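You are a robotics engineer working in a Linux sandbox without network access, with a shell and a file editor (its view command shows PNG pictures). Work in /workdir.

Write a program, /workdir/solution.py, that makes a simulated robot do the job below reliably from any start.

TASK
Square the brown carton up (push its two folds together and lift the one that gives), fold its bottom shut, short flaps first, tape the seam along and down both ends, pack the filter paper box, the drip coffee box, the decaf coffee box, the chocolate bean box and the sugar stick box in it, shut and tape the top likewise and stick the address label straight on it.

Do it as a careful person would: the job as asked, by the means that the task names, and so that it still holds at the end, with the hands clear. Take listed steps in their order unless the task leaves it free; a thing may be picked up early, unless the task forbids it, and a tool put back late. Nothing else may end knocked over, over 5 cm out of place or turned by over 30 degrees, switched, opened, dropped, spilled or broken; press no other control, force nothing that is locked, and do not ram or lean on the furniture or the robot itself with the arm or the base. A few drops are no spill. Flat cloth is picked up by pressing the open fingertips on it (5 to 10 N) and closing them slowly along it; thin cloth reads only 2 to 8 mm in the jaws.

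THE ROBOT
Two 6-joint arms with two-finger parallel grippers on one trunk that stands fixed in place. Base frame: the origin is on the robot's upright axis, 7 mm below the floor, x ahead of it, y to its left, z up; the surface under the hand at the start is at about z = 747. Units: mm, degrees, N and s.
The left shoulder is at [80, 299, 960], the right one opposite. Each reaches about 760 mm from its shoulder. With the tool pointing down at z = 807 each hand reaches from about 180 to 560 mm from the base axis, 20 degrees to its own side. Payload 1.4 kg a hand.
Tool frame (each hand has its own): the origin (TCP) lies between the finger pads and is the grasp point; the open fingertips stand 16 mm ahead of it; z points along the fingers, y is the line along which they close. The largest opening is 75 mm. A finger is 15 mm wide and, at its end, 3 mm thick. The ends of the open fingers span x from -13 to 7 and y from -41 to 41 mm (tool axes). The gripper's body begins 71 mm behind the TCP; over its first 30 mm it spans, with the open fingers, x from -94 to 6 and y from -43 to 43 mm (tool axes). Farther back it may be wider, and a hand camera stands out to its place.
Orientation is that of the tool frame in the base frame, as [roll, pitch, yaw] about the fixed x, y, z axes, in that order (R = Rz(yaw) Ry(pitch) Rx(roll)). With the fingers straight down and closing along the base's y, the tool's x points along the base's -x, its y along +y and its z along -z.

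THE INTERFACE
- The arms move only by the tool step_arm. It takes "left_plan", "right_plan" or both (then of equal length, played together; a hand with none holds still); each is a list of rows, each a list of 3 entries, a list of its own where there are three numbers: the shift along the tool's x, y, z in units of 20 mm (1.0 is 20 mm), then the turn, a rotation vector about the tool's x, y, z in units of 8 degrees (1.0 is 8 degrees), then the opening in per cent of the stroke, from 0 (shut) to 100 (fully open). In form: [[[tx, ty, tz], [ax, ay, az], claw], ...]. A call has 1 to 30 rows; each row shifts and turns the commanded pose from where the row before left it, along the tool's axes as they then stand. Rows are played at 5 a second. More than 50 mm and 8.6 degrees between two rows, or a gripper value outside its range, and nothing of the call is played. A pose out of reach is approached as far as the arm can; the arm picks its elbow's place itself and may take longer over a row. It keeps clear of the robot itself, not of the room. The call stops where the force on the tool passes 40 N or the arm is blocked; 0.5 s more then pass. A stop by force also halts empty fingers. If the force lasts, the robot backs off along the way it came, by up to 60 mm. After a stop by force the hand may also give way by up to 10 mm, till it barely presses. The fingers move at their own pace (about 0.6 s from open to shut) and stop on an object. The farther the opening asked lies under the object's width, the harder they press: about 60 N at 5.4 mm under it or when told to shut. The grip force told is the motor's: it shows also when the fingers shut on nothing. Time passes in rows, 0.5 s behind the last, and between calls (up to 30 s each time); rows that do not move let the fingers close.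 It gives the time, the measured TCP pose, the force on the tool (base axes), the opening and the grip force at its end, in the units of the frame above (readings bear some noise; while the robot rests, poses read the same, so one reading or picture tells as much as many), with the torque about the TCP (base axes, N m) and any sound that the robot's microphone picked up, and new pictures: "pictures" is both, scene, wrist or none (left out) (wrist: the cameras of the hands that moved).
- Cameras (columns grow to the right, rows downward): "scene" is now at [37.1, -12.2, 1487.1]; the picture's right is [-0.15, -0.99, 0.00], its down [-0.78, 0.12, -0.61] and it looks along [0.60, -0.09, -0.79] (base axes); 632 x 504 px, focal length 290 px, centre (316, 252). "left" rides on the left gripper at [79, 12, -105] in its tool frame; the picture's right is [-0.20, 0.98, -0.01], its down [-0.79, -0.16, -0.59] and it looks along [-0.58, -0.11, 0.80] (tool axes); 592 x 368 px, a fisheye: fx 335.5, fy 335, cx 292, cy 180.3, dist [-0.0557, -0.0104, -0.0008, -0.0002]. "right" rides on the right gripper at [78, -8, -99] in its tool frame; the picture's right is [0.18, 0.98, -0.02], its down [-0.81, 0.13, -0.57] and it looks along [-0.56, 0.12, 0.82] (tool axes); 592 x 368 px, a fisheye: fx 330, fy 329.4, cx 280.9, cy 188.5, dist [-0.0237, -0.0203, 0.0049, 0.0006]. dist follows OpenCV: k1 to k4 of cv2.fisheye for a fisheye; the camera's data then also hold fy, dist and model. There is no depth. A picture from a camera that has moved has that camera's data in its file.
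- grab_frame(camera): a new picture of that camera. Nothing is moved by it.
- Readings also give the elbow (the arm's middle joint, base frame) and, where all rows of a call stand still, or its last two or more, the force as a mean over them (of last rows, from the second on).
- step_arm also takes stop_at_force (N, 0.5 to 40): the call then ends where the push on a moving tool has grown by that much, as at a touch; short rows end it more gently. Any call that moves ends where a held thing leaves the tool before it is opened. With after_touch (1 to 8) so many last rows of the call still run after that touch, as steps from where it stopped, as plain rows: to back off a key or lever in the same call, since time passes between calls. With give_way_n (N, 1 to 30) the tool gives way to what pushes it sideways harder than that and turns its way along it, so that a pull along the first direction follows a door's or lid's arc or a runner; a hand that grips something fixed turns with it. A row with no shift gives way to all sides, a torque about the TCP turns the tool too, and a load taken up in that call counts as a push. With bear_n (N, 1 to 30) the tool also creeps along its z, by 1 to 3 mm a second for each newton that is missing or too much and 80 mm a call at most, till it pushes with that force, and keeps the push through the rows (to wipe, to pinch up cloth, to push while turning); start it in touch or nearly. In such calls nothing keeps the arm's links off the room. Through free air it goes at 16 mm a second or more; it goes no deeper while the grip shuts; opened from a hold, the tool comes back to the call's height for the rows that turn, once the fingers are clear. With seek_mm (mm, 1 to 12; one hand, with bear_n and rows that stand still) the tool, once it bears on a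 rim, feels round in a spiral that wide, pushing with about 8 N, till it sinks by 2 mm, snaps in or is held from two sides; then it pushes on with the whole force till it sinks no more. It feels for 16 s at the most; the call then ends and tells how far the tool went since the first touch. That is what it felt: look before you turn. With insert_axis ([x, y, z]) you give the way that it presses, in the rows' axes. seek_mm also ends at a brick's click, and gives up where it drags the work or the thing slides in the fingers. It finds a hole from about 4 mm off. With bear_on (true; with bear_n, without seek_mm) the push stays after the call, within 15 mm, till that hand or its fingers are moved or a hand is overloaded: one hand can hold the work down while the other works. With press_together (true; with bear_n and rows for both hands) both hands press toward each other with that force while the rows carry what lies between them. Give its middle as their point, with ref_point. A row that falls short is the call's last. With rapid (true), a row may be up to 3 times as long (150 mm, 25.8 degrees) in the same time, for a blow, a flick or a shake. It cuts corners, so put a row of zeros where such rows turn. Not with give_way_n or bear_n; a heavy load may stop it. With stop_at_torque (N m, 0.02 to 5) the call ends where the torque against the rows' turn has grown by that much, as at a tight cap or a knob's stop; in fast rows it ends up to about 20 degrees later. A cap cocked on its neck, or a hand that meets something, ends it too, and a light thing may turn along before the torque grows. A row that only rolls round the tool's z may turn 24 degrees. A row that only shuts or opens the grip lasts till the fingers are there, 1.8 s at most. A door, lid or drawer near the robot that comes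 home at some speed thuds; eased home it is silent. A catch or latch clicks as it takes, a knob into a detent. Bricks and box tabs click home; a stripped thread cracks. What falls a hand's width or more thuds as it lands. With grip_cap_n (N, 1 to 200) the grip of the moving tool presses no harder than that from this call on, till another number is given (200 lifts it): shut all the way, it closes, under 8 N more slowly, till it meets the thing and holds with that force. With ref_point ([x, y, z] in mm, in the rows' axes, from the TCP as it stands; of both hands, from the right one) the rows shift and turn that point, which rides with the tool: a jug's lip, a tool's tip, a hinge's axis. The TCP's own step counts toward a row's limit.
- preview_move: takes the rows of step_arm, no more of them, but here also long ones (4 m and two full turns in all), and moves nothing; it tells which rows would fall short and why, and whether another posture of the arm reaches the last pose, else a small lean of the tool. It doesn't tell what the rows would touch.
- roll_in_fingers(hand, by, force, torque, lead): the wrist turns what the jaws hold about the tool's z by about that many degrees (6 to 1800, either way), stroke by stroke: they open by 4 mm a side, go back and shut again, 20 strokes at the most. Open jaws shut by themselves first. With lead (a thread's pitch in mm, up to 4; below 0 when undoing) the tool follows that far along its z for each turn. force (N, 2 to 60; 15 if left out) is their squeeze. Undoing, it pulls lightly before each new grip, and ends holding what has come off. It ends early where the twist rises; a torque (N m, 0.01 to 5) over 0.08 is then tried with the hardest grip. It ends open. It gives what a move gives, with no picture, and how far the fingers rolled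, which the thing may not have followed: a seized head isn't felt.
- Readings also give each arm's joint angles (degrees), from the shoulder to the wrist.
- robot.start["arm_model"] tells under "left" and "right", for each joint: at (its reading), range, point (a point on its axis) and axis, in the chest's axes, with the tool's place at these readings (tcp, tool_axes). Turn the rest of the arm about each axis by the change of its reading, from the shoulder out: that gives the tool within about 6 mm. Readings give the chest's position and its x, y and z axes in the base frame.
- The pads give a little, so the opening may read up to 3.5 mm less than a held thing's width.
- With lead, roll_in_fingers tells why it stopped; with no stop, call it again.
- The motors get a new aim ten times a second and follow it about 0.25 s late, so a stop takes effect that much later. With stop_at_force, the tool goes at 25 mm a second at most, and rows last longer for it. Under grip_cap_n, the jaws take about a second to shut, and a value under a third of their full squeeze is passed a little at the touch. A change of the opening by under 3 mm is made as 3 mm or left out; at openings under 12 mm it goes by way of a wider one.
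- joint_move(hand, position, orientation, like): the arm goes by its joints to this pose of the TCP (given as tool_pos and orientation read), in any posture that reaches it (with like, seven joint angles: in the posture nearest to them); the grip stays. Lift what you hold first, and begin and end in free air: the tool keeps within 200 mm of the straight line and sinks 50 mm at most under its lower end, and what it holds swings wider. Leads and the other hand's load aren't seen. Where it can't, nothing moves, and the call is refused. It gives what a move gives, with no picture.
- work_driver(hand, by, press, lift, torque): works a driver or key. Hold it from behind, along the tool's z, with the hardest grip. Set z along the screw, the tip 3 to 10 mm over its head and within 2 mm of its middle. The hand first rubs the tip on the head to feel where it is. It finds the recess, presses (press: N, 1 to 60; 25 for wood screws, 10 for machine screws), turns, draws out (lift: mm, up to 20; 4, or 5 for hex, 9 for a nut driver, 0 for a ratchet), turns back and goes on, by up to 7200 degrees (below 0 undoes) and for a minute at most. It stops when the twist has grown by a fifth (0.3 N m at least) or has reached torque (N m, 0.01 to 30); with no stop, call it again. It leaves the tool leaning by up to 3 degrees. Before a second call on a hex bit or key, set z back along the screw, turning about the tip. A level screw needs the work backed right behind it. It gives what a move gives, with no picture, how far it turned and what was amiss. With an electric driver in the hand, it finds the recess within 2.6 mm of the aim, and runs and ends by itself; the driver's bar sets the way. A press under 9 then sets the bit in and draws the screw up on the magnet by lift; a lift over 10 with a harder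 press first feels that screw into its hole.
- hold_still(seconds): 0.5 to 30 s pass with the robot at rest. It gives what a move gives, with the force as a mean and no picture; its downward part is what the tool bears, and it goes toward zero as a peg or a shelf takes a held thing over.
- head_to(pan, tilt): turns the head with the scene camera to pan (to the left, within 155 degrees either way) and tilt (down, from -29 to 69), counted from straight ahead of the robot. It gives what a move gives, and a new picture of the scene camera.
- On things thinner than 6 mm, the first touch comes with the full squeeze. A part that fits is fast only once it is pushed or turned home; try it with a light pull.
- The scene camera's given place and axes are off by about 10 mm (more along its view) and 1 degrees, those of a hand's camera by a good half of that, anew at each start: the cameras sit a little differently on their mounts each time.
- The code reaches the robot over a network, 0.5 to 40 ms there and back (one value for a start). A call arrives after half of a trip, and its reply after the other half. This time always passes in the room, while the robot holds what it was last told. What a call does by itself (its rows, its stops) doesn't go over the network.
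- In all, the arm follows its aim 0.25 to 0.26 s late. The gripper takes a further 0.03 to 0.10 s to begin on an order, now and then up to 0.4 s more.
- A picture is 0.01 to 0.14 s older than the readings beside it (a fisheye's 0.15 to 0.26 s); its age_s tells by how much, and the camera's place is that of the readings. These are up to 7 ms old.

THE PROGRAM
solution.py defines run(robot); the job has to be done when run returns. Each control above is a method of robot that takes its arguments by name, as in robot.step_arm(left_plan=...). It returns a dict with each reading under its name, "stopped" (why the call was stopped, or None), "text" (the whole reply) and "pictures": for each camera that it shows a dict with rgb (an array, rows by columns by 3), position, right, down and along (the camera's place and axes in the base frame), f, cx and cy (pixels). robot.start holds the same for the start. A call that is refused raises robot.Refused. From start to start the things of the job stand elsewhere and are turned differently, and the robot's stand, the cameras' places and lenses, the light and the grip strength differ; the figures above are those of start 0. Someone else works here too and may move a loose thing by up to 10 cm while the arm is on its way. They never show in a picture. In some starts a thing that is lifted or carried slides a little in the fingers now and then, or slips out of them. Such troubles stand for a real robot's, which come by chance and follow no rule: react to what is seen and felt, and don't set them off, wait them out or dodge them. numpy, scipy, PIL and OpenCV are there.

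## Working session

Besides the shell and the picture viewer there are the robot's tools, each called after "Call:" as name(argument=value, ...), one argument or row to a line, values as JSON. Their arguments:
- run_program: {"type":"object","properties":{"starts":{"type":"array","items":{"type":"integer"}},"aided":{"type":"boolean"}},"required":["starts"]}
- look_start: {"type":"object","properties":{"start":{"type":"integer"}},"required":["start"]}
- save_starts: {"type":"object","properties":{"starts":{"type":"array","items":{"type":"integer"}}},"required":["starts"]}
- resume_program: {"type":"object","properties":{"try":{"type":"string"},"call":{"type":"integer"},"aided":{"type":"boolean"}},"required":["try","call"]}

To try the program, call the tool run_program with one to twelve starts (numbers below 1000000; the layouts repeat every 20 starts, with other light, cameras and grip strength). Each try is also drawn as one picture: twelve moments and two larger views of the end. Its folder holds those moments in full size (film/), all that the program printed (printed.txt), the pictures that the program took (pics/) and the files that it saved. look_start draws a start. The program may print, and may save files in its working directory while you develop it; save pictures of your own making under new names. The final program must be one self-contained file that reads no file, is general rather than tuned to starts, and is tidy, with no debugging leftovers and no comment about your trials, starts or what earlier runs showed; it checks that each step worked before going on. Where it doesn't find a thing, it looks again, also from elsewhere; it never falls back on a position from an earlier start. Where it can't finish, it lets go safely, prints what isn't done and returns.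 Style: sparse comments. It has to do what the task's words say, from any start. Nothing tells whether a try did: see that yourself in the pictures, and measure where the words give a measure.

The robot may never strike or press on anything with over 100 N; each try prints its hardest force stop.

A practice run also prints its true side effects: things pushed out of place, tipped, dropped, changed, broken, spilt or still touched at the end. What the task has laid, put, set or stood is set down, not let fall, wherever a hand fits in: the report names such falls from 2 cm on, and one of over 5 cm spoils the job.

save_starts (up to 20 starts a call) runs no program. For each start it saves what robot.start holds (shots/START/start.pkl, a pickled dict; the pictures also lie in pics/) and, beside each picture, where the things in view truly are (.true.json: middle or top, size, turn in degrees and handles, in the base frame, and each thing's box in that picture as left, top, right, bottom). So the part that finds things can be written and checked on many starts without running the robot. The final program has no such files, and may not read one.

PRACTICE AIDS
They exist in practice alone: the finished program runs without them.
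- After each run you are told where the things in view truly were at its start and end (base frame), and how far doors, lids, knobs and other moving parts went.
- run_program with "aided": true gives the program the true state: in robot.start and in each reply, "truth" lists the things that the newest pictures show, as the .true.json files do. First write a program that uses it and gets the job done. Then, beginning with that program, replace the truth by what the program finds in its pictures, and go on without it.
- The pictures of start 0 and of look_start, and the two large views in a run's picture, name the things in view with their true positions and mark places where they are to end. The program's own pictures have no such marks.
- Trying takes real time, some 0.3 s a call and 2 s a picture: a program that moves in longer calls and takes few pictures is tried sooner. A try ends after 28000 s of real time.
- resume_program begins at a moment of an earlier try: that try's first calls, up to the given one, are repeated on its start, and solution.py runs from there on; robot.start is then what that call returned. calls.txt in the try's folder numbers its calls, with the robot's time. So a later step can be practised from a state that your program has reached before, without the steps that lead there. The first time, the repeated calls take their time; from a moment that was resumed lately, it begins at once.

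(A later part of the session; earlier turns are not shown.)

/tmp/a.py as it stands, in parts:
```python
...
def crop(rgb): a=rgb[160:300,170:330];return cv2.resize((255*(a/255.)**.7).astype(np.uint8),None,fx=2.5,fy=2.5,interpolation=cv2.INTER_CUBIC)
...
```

```bash
cd /workdir && cat src/boxes.py
```

```text
# Across, along and above the table, in the carton: one at its left end, two side by side at its right, two on top.
SLOTS = dict(zip(BOXES, ((0, 53, 7), (-15, -55, 7), (17, -55, 7), (0, 45, 35), (14, -50, 47))))
# Where each had best wait on the table, so that there is room for all.
WAITING = dict(zip(BOXES, ((355, 340), (485, 340), (475, 445), (345, 440), (600, 380))))
SQUEEZE = dict(zip(BOXES, (11, 20, 20, 20, 20)))
WEIGHTS = dict(zip(BOXES, (0.5, 2, 2, 1.5, 1.2)))


def box_grip(size, along, pitch, flip=0):
    return pose((0, 0, 0), rz(180 * (flip > 0))) @ pose((along, 0, max(21 - size[2] / 2, size[2] / 2 - 13)), ry(-pitch) @ DOWN)


def packed_block(carton, name):
    x, y, z = SLOTS[name]
    return Block(carton.place @ pose((-48 if name == "drip coffee box" else x, y, z + BOXES[name][2] / 2), rz(90)), BOXES[name])


def way_in(carton, name, roll, side_mid, shift, lean_mid, lean_top):
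    """Poses of a box from above the carton down to its slot."""
    (x, y, z), size = SLOTS[name], BOXES[name]
    z += size[2] / 2 + size[1] / 2 * abs(math.sin(math.radians(roll)))
    top = HIGH + FLAP + 28 + size[2] / 2
    marks, keys = (z + 15, (z + top) / 2, top), np.transpose([(x, y, roll), (side_mid, y + shift, lean_mid), (0, y + shift, lean_top)])
    steps = [[np.interp(h, marks, key) for key in keys] + [h] for h in np.r_[np.linspace(top, z + 15, 7), z]]
    return [carton.place @ pose((x, y, h), ry(-lean) @ rz(-90)) for x, y, lean, h in steps]


def packing_plan(cell, carton, name, reach=lambda along, pitch: np.inf):
    size, balls = BOXES[name], hand_balls(BOXES[name][1] + 4)
    packed = [packed_block(carton, n) for n in list(BOXES)[:list(BOXES).index(name)]]
    solids, shaft = Solids(carton.shaft() + packed + cell.blocks["table"]), Solids(carton.shaft())
    corners = Block(np.eye(4), size).balls(200)

    def score(v):
        value, grip = reach(*v[:2]), box_grip(size, *v[:2])
        for B, slack, mouth in zip(way_in(carton, name, *v[2:])[::-1], (6, 6, 4, 2, 0, 0, 0, 0), (9, 9, 6, 3, 0, -3, -3, 0)):
            if value > -40:
                value = min(value, ease("left", B @ grip, balls, solids) + slack, shaft.room(moved(B, corners)) + mouth)
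        return value - abs(v[2]) / 8 - abs(v[0]) * WEIGHTS[name] / 30

    x, end = SLOTS[name][0], size[0] / 2 - 11
    seeds = [(along, pitch, 0, x / 2, -SLOTS[name][1] / 7, 0, 10) for along, pitch in ((10, 42), (-25, 15), (end, -6))]
    value, v = search(score, (-end, -25, -16, -30, -15, -15, -15), (end, 48, 16, 30, 15, 15, 30), 14, 100, seeds)
    return value, v[:2], way_in(carton, name, *v[2:])


def toppled(cell, name):
    return cell.blocks[name][0].size[2] > BOXES[name][2]


def canted(B, size, roll):
    """A box tipped on one long edge, as it is held when the hand leans to the side."""
    return B @ pose((0, 0, (np.abs(rx(roll)[2]) @ size - size[2]) / 2), rx(roll))


def grasp_ease(cell, hand, name, more=(), *skip):
    """A measure of how well the hand gets at this box when it lies at B."""
    size, solids = cell.blocks[name][0].size, Solids(cell.solids(name, "table", *skip).blocks + list(more))
    balls = hand_balls(size[1] + 18)

    def measure(B, along, pitch, flip, roll=0):
        T = canted(B, size, roll) @ box_grip(size, along, pitch, flip)
        value = ease(hand, T, balls, solids)
        return (value if value < -100 else min(value, ease(hand, raised(T, 50), balls, solids))) - abs(roll) / 4

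    return measure


GRASPS = (-26, -25, -1, -12), (26, 48, 1, 12)


def best_grasp(measure, B):
    return search(lambda v: measure(B, *v), *GRASPS, 12, 80)


def take_box(cell, hand, name, along, pitch, flip, roll=0):
    B, size = cell.blocks[name][0].T, cell.blocks[name][0].size
    grip = box_grip(size, along, pitch, flip)
    cell.travel(hand, raised(canted(B, size, roll) @ grip, 50), size[1] + 20)
    cell.settle(hand)
    seen = confirm_box(cell, hand, name)
    T = cell.taken_at = raised(within_reach(hand, [raised(canted(A, size, roll) @ grip, 50) for A in (seen, B)]), -50)
    cell.move({hand: [raised(T, 40), raised(T, 2)]}, speed=50)
    cell.dry_width = size[1]
    cell.grip(hand, 0, grip_cap_n=SQUEEZE[name])
    if abs(cell.opening(hand) - size[1]) > 5:
        cell.doubted = B
        let_go(cell, hand, size[1] + 20)
        raise Trouble("the %s hand missed the %s" % (hand, name))
    del cell.blocks[name]
    cell.hold(hand, name, Block(inv(grip), size).balls(), WEIGHTS[name], inv(grip)[:3, 3])
    cell.go(hand, raised(T, 50), speed=60)
    bstate(cell, name, cell.at(hand) @ inv(grip), hand)


def let_go(cell, hand, width, way=UP):
    cell.hold(hand)
    cell.grip(hand, width)
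    clear = pose(35 * way) @ cell.aim(hand)
    cell.move({hand: [clear, raised(clear, 50 - 35 * way[2])]}, speed=80, grip_cap_n=200)


def put_back(cell, hand):
    cell.travel(hand, raised(cell.taken_at, 50), speed=150)
    cell.go(hand, cell.taken_at, speed=40, dwell=1)
    let_go(cell, hand, cell.opening(hand) + 18)


def sure_ease(measure, B, grasp):
    """How well the left hand gets at a box, should it lie a little farther off."""
    return min(measure(pose(d * unit((B[:3, 3] - foot("left")) * (1, 1, 0))) @ B, *grasp) for d in (0, 15))


def shifting_plan(cell, name, zone, hand, later):
    """How this hand can set a box down flat and clear of the zone, at a place that rates well by later."""
    B, size = cell.blocks[name][0].T, cell.blocks[name][0].size
    measure, others, tipping = grasp_ease(cell, hand, name), cell.solids(name, "table"), toppled(cell, name)

    def place(v):
        return raised(spot(cell, *v[-3:]), size[2] / 2)

    def laid(v):
        return canted(place(v), size, v[5] + tipping * math.copysign(54, v[5]))

    def fit(v):
        outline = Block(place(v), size + (0, tipping * size[2], 0)).balls(25)
        room = min(12, others.room(outline) - 12, zone.room(outline) + 8, (cell.inland(outline).min() - 5) / 2)
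        return min(room, later(place(v))) if room > -15 else room - 200

    def room(v):
        value = min(measure(B, *v[:4]) + 6, fit(v))
        if value < -90:
            return value
        above = Solids(cell.blocks["table"]).room(moved(laid(v) @ box_grip(size, *v[:2], v[4]), hand_balls(size[1] + 18)))
        return min(value, measure(laid(v), *v[:2], v[4]) - abs(v[5]) / 4, above + 20)

    def astray(v):
        return np.linalg.norm(np.subtract(v[-3:-1], WAITING[name])) ** 0.5 / 2

    value, first = best_grasp(measure, B)
    if value < -3:
        return value, None
    spots = [WAITING[name], *itertools.product(range(240, 640, 50), range(140, 640, 50))]
    spots = [(*at, yaw) for at in spots for yaw in range(-100, 101, 25)]
    seeds = [np.r_[first, flip, 0, s] for s in sorted(spots, key=lambda s: astray(s) - fit(s))[:60] for flip in (-1, 1)]
    low, high = GRASPS[0] + (-1, -8, 200, 100, -130), GRASPS[1] + (1, 8, 660, 640, 130)
    v = search(lambda v: room(v) - astray(v) - abs(v[0]) / 10, low, high, 10, 0, seeds)[1]
    return room(v), (hand, v[:4], laid(v), box_grip(size, *v[:2], v[4]), v[-3:])


def shift_box(cell, name, zone):
    """Sets a box where the left hand can take it as packing needs, or else at least better than now."""
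    carton, zone, box = Carton(spot(cell, *BENCH), 3), Solids(zone), cell.blocks[name][0]
    measure, size = grasp_ease(cell, "left", name, [carton.block]), box.size
    may_stay = zone.room(box.balls(25)) > -8 and not toppled(cell, name)
    for i, grasp in enumerate((packing_plan(cell, carton, name)[1], (0, 12), (-15, 40))):
        if i and may_stay and max(measure(box.T, *grasp, flip) for flip in (-1, 1)) > 3:
            return False
        plans = [shifting_plan(cell, name, zone, hand, lambda B: sure_ease(measure, B, (*grasp, 0))) for hand in HANDS]
        value, plan = max(plans, key=lambda p: p[0])
        if value >= 3:
            break
    else:
        return False
    hand, grasp, laid, grip, place = plan
    note('shift', name, hand, i, round(value), grasp.round(), place.round())
    take_box(cell, hand, name, *grasp)
    cell.travel(hand, raised(laid @ grip, 50), speed=150)
    cell.go(hand, laid @ grip, speed=25, dwell=1, stop_at_force=20)
    let_go(cell, hand, size[1] + 18, laid[:3, 2])
    cell.blocks[name] = [lying(cell, place, BOXES[name])]
    bstate(cell, name, cell.blocks[name][0].T)
    return True


def pushed(block, point, normal, length):
    """Where a box slides to when a smooth finger pushes square onto its side at this point."""
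    B, spread = block.T, np.sum(block.size[:2] ** 2) / 4.5
    finger, step = apply(B, point), -length / 8 * B[:3, :3] @ normal
    for i in range(8):
        n = B[:3, :3] @ normal
        lever = np.cross(finger + i * step - B[:3, 3], n)[2]
        turn = step @ n / (spread + lever ** 2)
        B = pose(B[:3, 3] + turn * spread * n, rz(math.degrees(turn * lever)) @ B[:3, :3])
        yield B


def fetch_box(cell, name):
    """Hooks a box that is out of reach, or hemmed in, and draws it to a better place."""
    block, fist = cell.blocks[name][0], hand_balls(0)
    outline, own = Block(np.eye(4), block.size).balls(25), Solids([block])
    solids, others = cell.solids(name), cell.solids(name, "table")
    tight, bearing = min(10, others.room(moved(block.T, outline)) - 2), math.degrees(math.atan2(*(block.T[:3, 3] - foot("left"))[1::-1]))

    def worth(B):
        way = B[:2, 3] - foot("left")[:2]
        far, reach = np.linalg.norm(way), min(545 + 140 * abs(unit(way) @ B[:2, 0]), 665)
        return -max(far - reach, 260 - far, 0) - max(far - 640, 0) - max(far - 520, 0) / 4 + 2 * min(others.room(moved(B, outline)) - 25, 0)

    def stroke(v):
        face, R = rz(90 * int(v[0])), rz(bearing) @ slant(*v[2:])
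        point = face @ (np.abs(face.T @ block.size) * (0.5, 0.6 * (v[0] % 1 - 0.5), 0.5))
        touch = tip(apply(block.T, point) - 12 * R[:, 2] / R[2, 2], R)
        return [pose(s * block.T[:3, :3] @ face[:, 0]) @ touch for s in (24, 4 - v[1])], list(pushed(block, point, face[:, 0], v[1]))

    def score(v):
        (first, last), places = stroke(v)
        clear = min([0, own.room(moved(first, fist)) - 4]
                    + [ease("left", raised(T, z), fist, solids) - 2 for T in (first, last) for z in (0, 30)])
        if clear < -90:
            return 10 * clear
        clear = min([clear, cell.inland(moved(places[-1], outline)).min() - 10] + [others.room(moved(B, outline)) - tight for B in places])
        return 10 * clear + worth(places[-1]) - v[1] / 10 - v[3] / 20 - max(gap(block.T, places[-1])[1] - 25, 0)

    def best_on(face):
        seeds = itertools.product((face + 0.1, face + 0.5, face + 0.9), [40], (-15, 0, 15), (20, 45, 58), (-110, 100))
        return search(score, (face, 5, -50, 5, -125), (face + 0.999, 60, 50, 66, 125), samples=50, seeds=seeds)

    value, v = max(map(best_on, range(4)), key=lambda found: found[0])
    (first, last), places = stroke(v)
    note('fetch', name, round(worth(block.T)), round(value), v.round(1), places[-1][:2, 3].round(), round(heading(places[-1])))
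    if value < worth(block.T) + 3:
        return False
    cell.travel("left", raised(first, 30), 0)
    cell.settle("left")
    confirm_box(cell, "left", name)
    back = blend(last, first, 12 / (20 + v[1]))
    cell.move({"left": [first, Goal(last, push=WEIGHTS[name] * unit(last[:3, 3] - first[:3, 3]) / 2), back, raised(back, 35)]}, speed=40)
    cell.blocks[name] = [Block(places[-1], block.size)]
    bstate(cell, name, places[-1])
    return True


def working_zone(cell):
    return [Block(spot(cell, 475, 80), (650, 460, 200))]


def in_the_way(cell, name, zone):
    return Solids(zone).room(cell.blocks[name][0].balls(25)) < -8


def make_way(cell, name, zone):
    """Moves another box off the handiest part of the table."""
    handy = [Block(spot(cell, 400, 345), (280, 160, 200))]
    others = [n for n in reversed(BOXES) if n not in (name, *cell.packed) and in_the_way(cell, n, handy)]
    return any(shift_box(cell, n, zone + handy) for n in others)


def clear_boxes(cell, zone, urgent=None):
    """Lays toppled boxes flat, then moves those in the zone and those that the standing carton would put out of reach."""
    standing = [Carton(spot(cell, *BENCH), 3).block]

    def awkward(name):
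        return best_grasp(grasp_ease(cell, "left", name, standing), cell.blocks[name][0].T)[0] < 3

    for _ in range(16):
        see_boxes(cell)
        if any(shift_box(cell, n, zone) or shift_box(cell, n, []) for n in BOXES if n not in cell.packed and toppled(cell, n)):
            continue
        waiting = [n for n in BOXES if n not in cell.packed and (in_the_way(cell, n, zone) or awkward(n))]
        waiting.sort(key=lambda n: cell.blocks[n][0].T[0, 3])
        stuck = [n for n in waiting if not urgent or in_the_way(cell, n, urgent)]
        if not any(shift_box(cell, n, zone) for n in waiting) and not any(fetch_box(cell, n) or make_way(cell, n, zone) for n in stuck):
            break
    note('left', [n[:5] for n in BOXES if n not in cell.packed and in_the_way(cell, n, zone)])


def get_past_carton(cell, name):
    """Slides the carton off a box that it hems in, for as long as it takes to move that box."""
    box, others = cell.blocks[name][0], cell.solids("carton", "table")

    def room(carton):
        return Solids([carton.block]).room(box.balls(25))

    def access(carton):
        return best_grasp(grasp_ease(cell, "left", name, [carton.block], "carton"), box.T)[0]

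    cartons = [cell.carton.at(spot(cell, *BENCH) @ pose((0, y, 0))) for y in (-160, -120, -80, 50)]
    aside = max([c for c in cartons if others.room(c.block.balls(40)) > 10], key=room, default=cell.carton)
    if room(cell.carton) > min(90, room(aside) - 15) or not access(cell.carton) < 3 < access(aside) + 6:
        return False
    note('aside', aside.place[:2, 3].round())
    move_carton(cell, aside)
    clear_boxes(cell, [Block(spot(cell, *BENCH), (WIDE + 70, LONG + 70, 200))])
    to_bench(cell)
    return not alike(box.T, cell.blocks[name][0].T)


def backstop(cell, y, beside):
    """The right fist against the carton's near wall, clear of the left hand at these poses, and the pose before it."""
    fist, solids, body = hand_balls(0), cell.solids("carton"), Solids([cell.carton.block])

    def poses(v):
        return [cell.carton.place @ tip((-WIDE / 2 - off, y, 60), slant(*v)) for off in (3, 28)]

    def score(v):
        apart = [cell.apart({"left": Goal(L), "right": Goal(poses(v)[0])}) for L in beside]
        return min(10 * body.room(moved(poses(v)[0], fist[8:])), *apart, *(ease("right", T, fist, solids) for T in poses(v)))

    return poses(search(score, (10, 40, -180), (70, 85, 180), 25, 60)[1])


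def shove_box(cell, name):
    """Pushes a packed box against the near wall, to make room beside it, while the other hand keeps the carton from sliding."""
    carton, (x, y, z), size = cell.carton, SLOTS[name], BOXES[name]
    fist, solids = hand_balls(0), Solids(carton.shaft())
    first, last = x + size[1] / 2 + 16, size[1] + BOARD + 3 - WIDE / 2

    def way(v):
        marks = (first, z + size[2] + 14, 3), (first, z + 18, 3), (last, z + 14, -v[1]), (last + 12, z + size[2] + 14, -v[1] / 2)
        return [carton.place @ tip((a, y + v[2], h), ry(-lean) @ rz(-90) @ ry(-v[0]) @ DOWN) for a, h, lean in marks]

    def score(v):
        return min([12] + [ease("left", T, fist, solids) for T in way(v)]) - abs(v[2]) / 2 - abs(v[1] - 10) / 4

    over, down, home, back = way(search(score, (0, 0, -5), (50, 14, 15), 11.5, 60)[1])
    stop, before = backstop(cell, y, (over, home))
    cell.travel("right", before, 0)
    cell.go("right", stop, speed=40)
    cell.move({"left": [over, down]}, speed=40)
    show(cell, 'down'); bstate(cell, name, carton.place)
    across = carton.place[:3, 0]
    for force in (2.5, 4, 5.5):
        cell.move({"left": Goal(home, push=-force * across), "right": Goal(stop, push=(force - 1) * across)}, speed=40, dwell=2)
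        show(cell, 'shoved'); bstate(cell, name, carton.place)
        if across @ (cell.at("left") - home - cell.at("right") + stop)[:3, 3] < 4:
            break
    cell.move({"left": [home, back], "right": stop}, speed=40)
    cell.go("right", before, speed=60)
    cell.rest("right")


def reseat_box(cell, name, way):
    """Takes the first box up again and sets it down nearer to the left wall."""
    width = BOXES[name][1]
    aside = [pose(-s * cell.carton.place[:3, 1]) @ T for s, T in zip((0, 0, 0, 0, 3, 6, 12, 12), way)]
    cell.travel("left", way[0], width + 16)
    cell.move({"left": aside}, speed=50, dwell=1)
    cell.grip("left", 0, grip_cap_n=SQUEEZE[name])
    cell.move({"left": [raised(aside[-1], 7), raised(way[-1], 7), way[-1]]}, speed=30, dwell=1)
    cell.grip("left", width + 8)
    cell.move({"left": way[-2::-1]}, speed=70, grip_cap_n=200)
    bstate(cell, name, cell.carton.place)


def tidy_carton(cell):
    """Makes more room on the carton's floor for the next box."""
    cell.crowded = False
    if cell.packed not in (list(BOXES)[:1], list(BOXES)[:2]):
        return
    to_bench(cell)
    name = cell.packed[-1]
    _, grasp, way = packing_plan(cell, cell.carton, name)
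    way = [B @ box_grip(BOXES[name], *grasp) for B in way]
    if name == "filter paper box":
        return reseat_box(cell, name, way)
    cell.travel("left", way[0], 0)
    cell.move({"left": way[1:-3]}, speed=70)
    shove_box(cell, name)
    cell.move({"left": way[-4::-1]}, speed=70)


def carry_over(cell, T):
    """Brings the held box over the carton, high enough to clear the flaps even if it has tipped in the fingers."""
    lift = best_of((45, 30, 15, 0), lambda z: solve_arm("left", raised(T, z))[1], 2)
    cell.blocks["carton"].append(Block(raised(cell.carton.block.T, lift), cell.carton.block.size))
    cell.travel("left", raised(T, lift), speed=150)
    cell.go("left", T, speed=60)
    cell.settle("left")
    set_carton(cell, cell.carton)


def pack_box(cell, name):
    best = packing_plan(cell, cell.carton, name)[0]
    for attempt in range(6):
        see_boxes(cell)
        if name in cell.packed:
            return
        B, measure = cell.blocks[name][0].T, grasp_ease(cell, "left", name)
        value, grasp, way = packing_plan(cell, cell.carton, name, lambda *g: 2 + max(measure(B, *g, flip) for flip in (-1, 1)))
        note('pack', name, round(best), grasp, round(value))
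        ready = not toppled(cell, name) and value > min(best - 2.5, 7) - attempt / 2
        if ready or attempt == 5:
            break
        if not (shift_box(cell, name, []) or fetch_box(cell, name) or get_past_carton(cell, name) or make_way(cell, name, [])):
            break
    if value < -8:
        raise Trouble("the %s does not lie so that it can be packed" % name)
    take_box(cell, "left", name, *grasp, max((-1, 1), key=lambda flip: measure(B, *grasp, flip)))
    way = [B @ box_grip(BOXES[name], *grasp) for B in way]
    carry_over(cell, way[0])
    confirm_carton(cell)
    cell.move({"left": way[1:]}, speed=50, dwell=1)
    show(cell, 'in', 'left')
    if cell.at("left")[2, 3] > way[-1][2, 3] + 12:
        cell.move({"left": way[-2::-1]}, speed=70)
        cell.crowded = True
        raise Trouble("the %s does not go down into its place" % name)
    cell.hold("left")
    cell.packed.append(name)
    cell.grip("left", BOXES[name][1] + 8)
    if name == "drip coffee box":
        cell.move({"left": way[-2:-5:-1]}, speed=70)
        cell.grip("left", 0, grip_cap_n=200)
        bstate(cell, name, cell.carton.place)
        shove_box(cell, name)
        way = way[:-2]
    cell.move({"left": way[-2::-1]}, speed=70, grip_cap_n=200)
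    bstate(cell, name, cell.carton.place)
    if name == "filter paper box":
        before = cell.carton.place
        cell.rest()
        cell.crowded = (inv(before) @ see_carton(cell).place)[1, 3] > 5
```

```bash
cd /workdir && ls runs/114_start894/pics/*.png | tail -16 | xargs -n1 basename | tr '\n' ' '; echo; sed -n 380,392p runs/114_start894/calls.txt; echo; ls runs/114_start892/pics/*.png | tail -50 | xargs -n1 basename | tr '\n' ' '; cat pv.py
```

```text
372_scene.png 382_left.png 383_scene.png 397_scene.png 398_scene.png 399_scene.png 402_scene.png 415_scene.png 418_scene.png 419_scene.png 420_scene.png 421_scene.png 422_scene.png 423_scene.png 424_scene.png 425_scene.png 
380 752.6 s joint_move
381 752.7 s grab_frame
382 758.7 s step_arm
383 760.9 s step_arm
384 760.9 s grab_frame
385 763.8 s grab_frame
386 767.0 s grab_frame
387 770.1 s grab_frame
388 773.5 s grab_frame
389 776.9 s grab_frame
390 780.0 s grab_frame
391 783.1 s grab_frame

343_scene.png 353_right.png 354_scene.png 359_scene.png 415_right.png 416_scene.png 424_left.png 425_scene.png 440_scene.png 441_scene.png 442_scene.png 445_scene.png 458_scene.png 461_scene.png 472_scene.png 473_scene.png 476_scene.png 477_scene.png 482_left.png 492_scene.png 497_left.png 505_scene.png 511_scene.png 512_scene.png 513_scene.png 516_left.png 525_scene.png 543_scene.png 544_scene.png 549_left.png 560_scene.png 561_scene.png 566_left.png 576_scene.png 579_left.png 589_scene.png 590_scene.png 591_scene.png 592_scene.png 593_scene.png 594_scene.png 595_scene.png 596_scene.png 597_scene.png 598_scene.png 599_scene.png 600_scene.png 601_scene.png 602_scene.png 603_scene.png import sys,glob
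from PIL import Image,ImageDraw
import os;X=int(os.environ.get("X",110));d='runs/'+sys.argv[1];N=sys.argv[2:];W,H=444,276;n=3
im=Image.new('RGB',(W*min(n,len(N)),H*((len(N)+n-1)//n)))
for i,k in enumerate(N):
    f=glob.glob(f'{d}/pics/{k}_*.png' if k[0]!='f' else f'{d}/film/{k[1:]}_*.png')[0];a=Image.open(f).convert('RGB')
    if 'scene' in f: a=a.crop((X,170,X+296,354))
    a=a.resize((W,H),Image.LANCZOS);ImageDraw.Draw(a).text((3,3),f.split('/')[-1],fill='yellow');im.paste(a,(W*(i%n),H*(i//n)))
im.save('v/a.png')
```

```bash
cd /workdir && python3 - <<'E'
from PIL import Image,ImageDraw
import glob
def sheet(run,N,box,out,n=3,W=444):
    H=int(W*(box[3]-box[1])/(box[2]-box[0]))
    im=Image.new('RGB',(W*n,H*((len(N)+n-1)//n)))
    for i,k in enumerate(N):
        f=glob.glob(f'runs/{run}/pics/{k}_*.png')[0];a=Image.open(f).convert('RGB')
        if 'scene' in f:a=a.crop(box)
        a=a.resize((W,H),Image.LANCZOS);ImageDraw.Draw(a).text((3,3),f.split('/')[-1],fill='yellow');im.paste(a,(W*(i%n),H*(i//n)))
    im.save(out)
sheet('114_start894',['399','402','415'],(80,170,400,420),'v/a.png')
sheet('114_start892',['492','497','505','511','516','525','543','549','560'],(80,140,400,360),'v/b.png')
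E
ls runs/114_start894/film runs/114_start892/film | tr '\n' ' '; sed -n 455,530p runs/114_start892/calls.txt | tr '\n' ';'
```

```text
runs/114_start892/film: 00_0s.png 01_250s.png 02_368s.png 03_578s.png 04_797s.png 05_915s.png 06_961s.png 07_1102s.png 08_1152s.png 09_1169s.png 10_1176s.png 11_1184s.png  runs/114_start894/film: 00_0s.png 01_68s.png 02_182s.png 03_225s.png 04_311s.png 05_461s.png 06_512s.png 07_663s.png 08_716s.png 09_761s.png 10_780s.png 11_783s.png 455 914.6 s step_arm;456 915.3 s joint_move;457 915.3 s grab_frame;458 922.4 s step_arm;459 923.1 s step_arm;460 923.9 s step_arm;461 924.6 s step_arm;462 924.6 s grab_frame;463 926.5 s step_arm;464 930.0 s step_arm;465 931.6 s step_arm;466 935.4 s step_arm;467 938.9 s step_arm;468 939.8 s step_arm;469 940.6 s step_arm;470 940.6 s grab_frame;471 946.0 s step_arm;472 947.4 s step_arm;473 952.0 s step_arm;474 956.7 s step_arm;475 957.5 s joint_move;476 957.5 s grab_frame;477 958.2 s grab_frame;478 960.7 s grab_frame;479 967.2 s step_arm;480 967.9 s step_arm;481 967.9 s grab_frame;482 969.8 s step_arm;483 973.4 s step_arm;484 974.9 s step_arm;485 980.4 s step_arm;486 981.7 s step_arm;487 982.4 s step_arm;488 983.2 s step_arm;489 983.9 s step_arm;490 983.9 s grab_frame;491 990.5 s step_arm;492 991.8 s step_arm;493 994.0 s step_arm;494 996.5 s step_arm;495 1002.5 s step_arm;496 1006.3 s step_arm;497 1007.6 s step_arm;498 1010.5 s step_arm;499 1012.7 s step_arm;500 1014.6 s step_arm;501 1015.7 s step_arm;502 1020.6 s step_arm;503 1025.1 s step_arm;504 1025.9 s joint_move;505 1029.4 s step_arm;506 1034.6 s step_arm;507 1035.3 s joint_move;508 1035.3 s grab_frame;509 1037.7 s grab_frame;510 1045.4 s step_arm;511 1046.1 s step_arm;512 1046.8 s step_arm;513 1047.6 s step_arm;514 1047.6 s grab_frame;515 1049.2 s step_arm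;516 1052.8 s step_arm;517 1054.3 s step_arm;518 1058.0 s step_arm;519 1058.7 s joint_move;520 1059.4 s joint_move;521 1061.6 s step_arm;522 1063.7 s step_arm;523 1068.8 s step_arm;524 1069.6 s joint_move;525 1069.6 s grab_frame;526 1071.7 s grab_frame;527 1081.3 s step_arm;528 1082.0 s step_arm;529 1082.8 s step_arm;530 1083.5 s step_arm;
```

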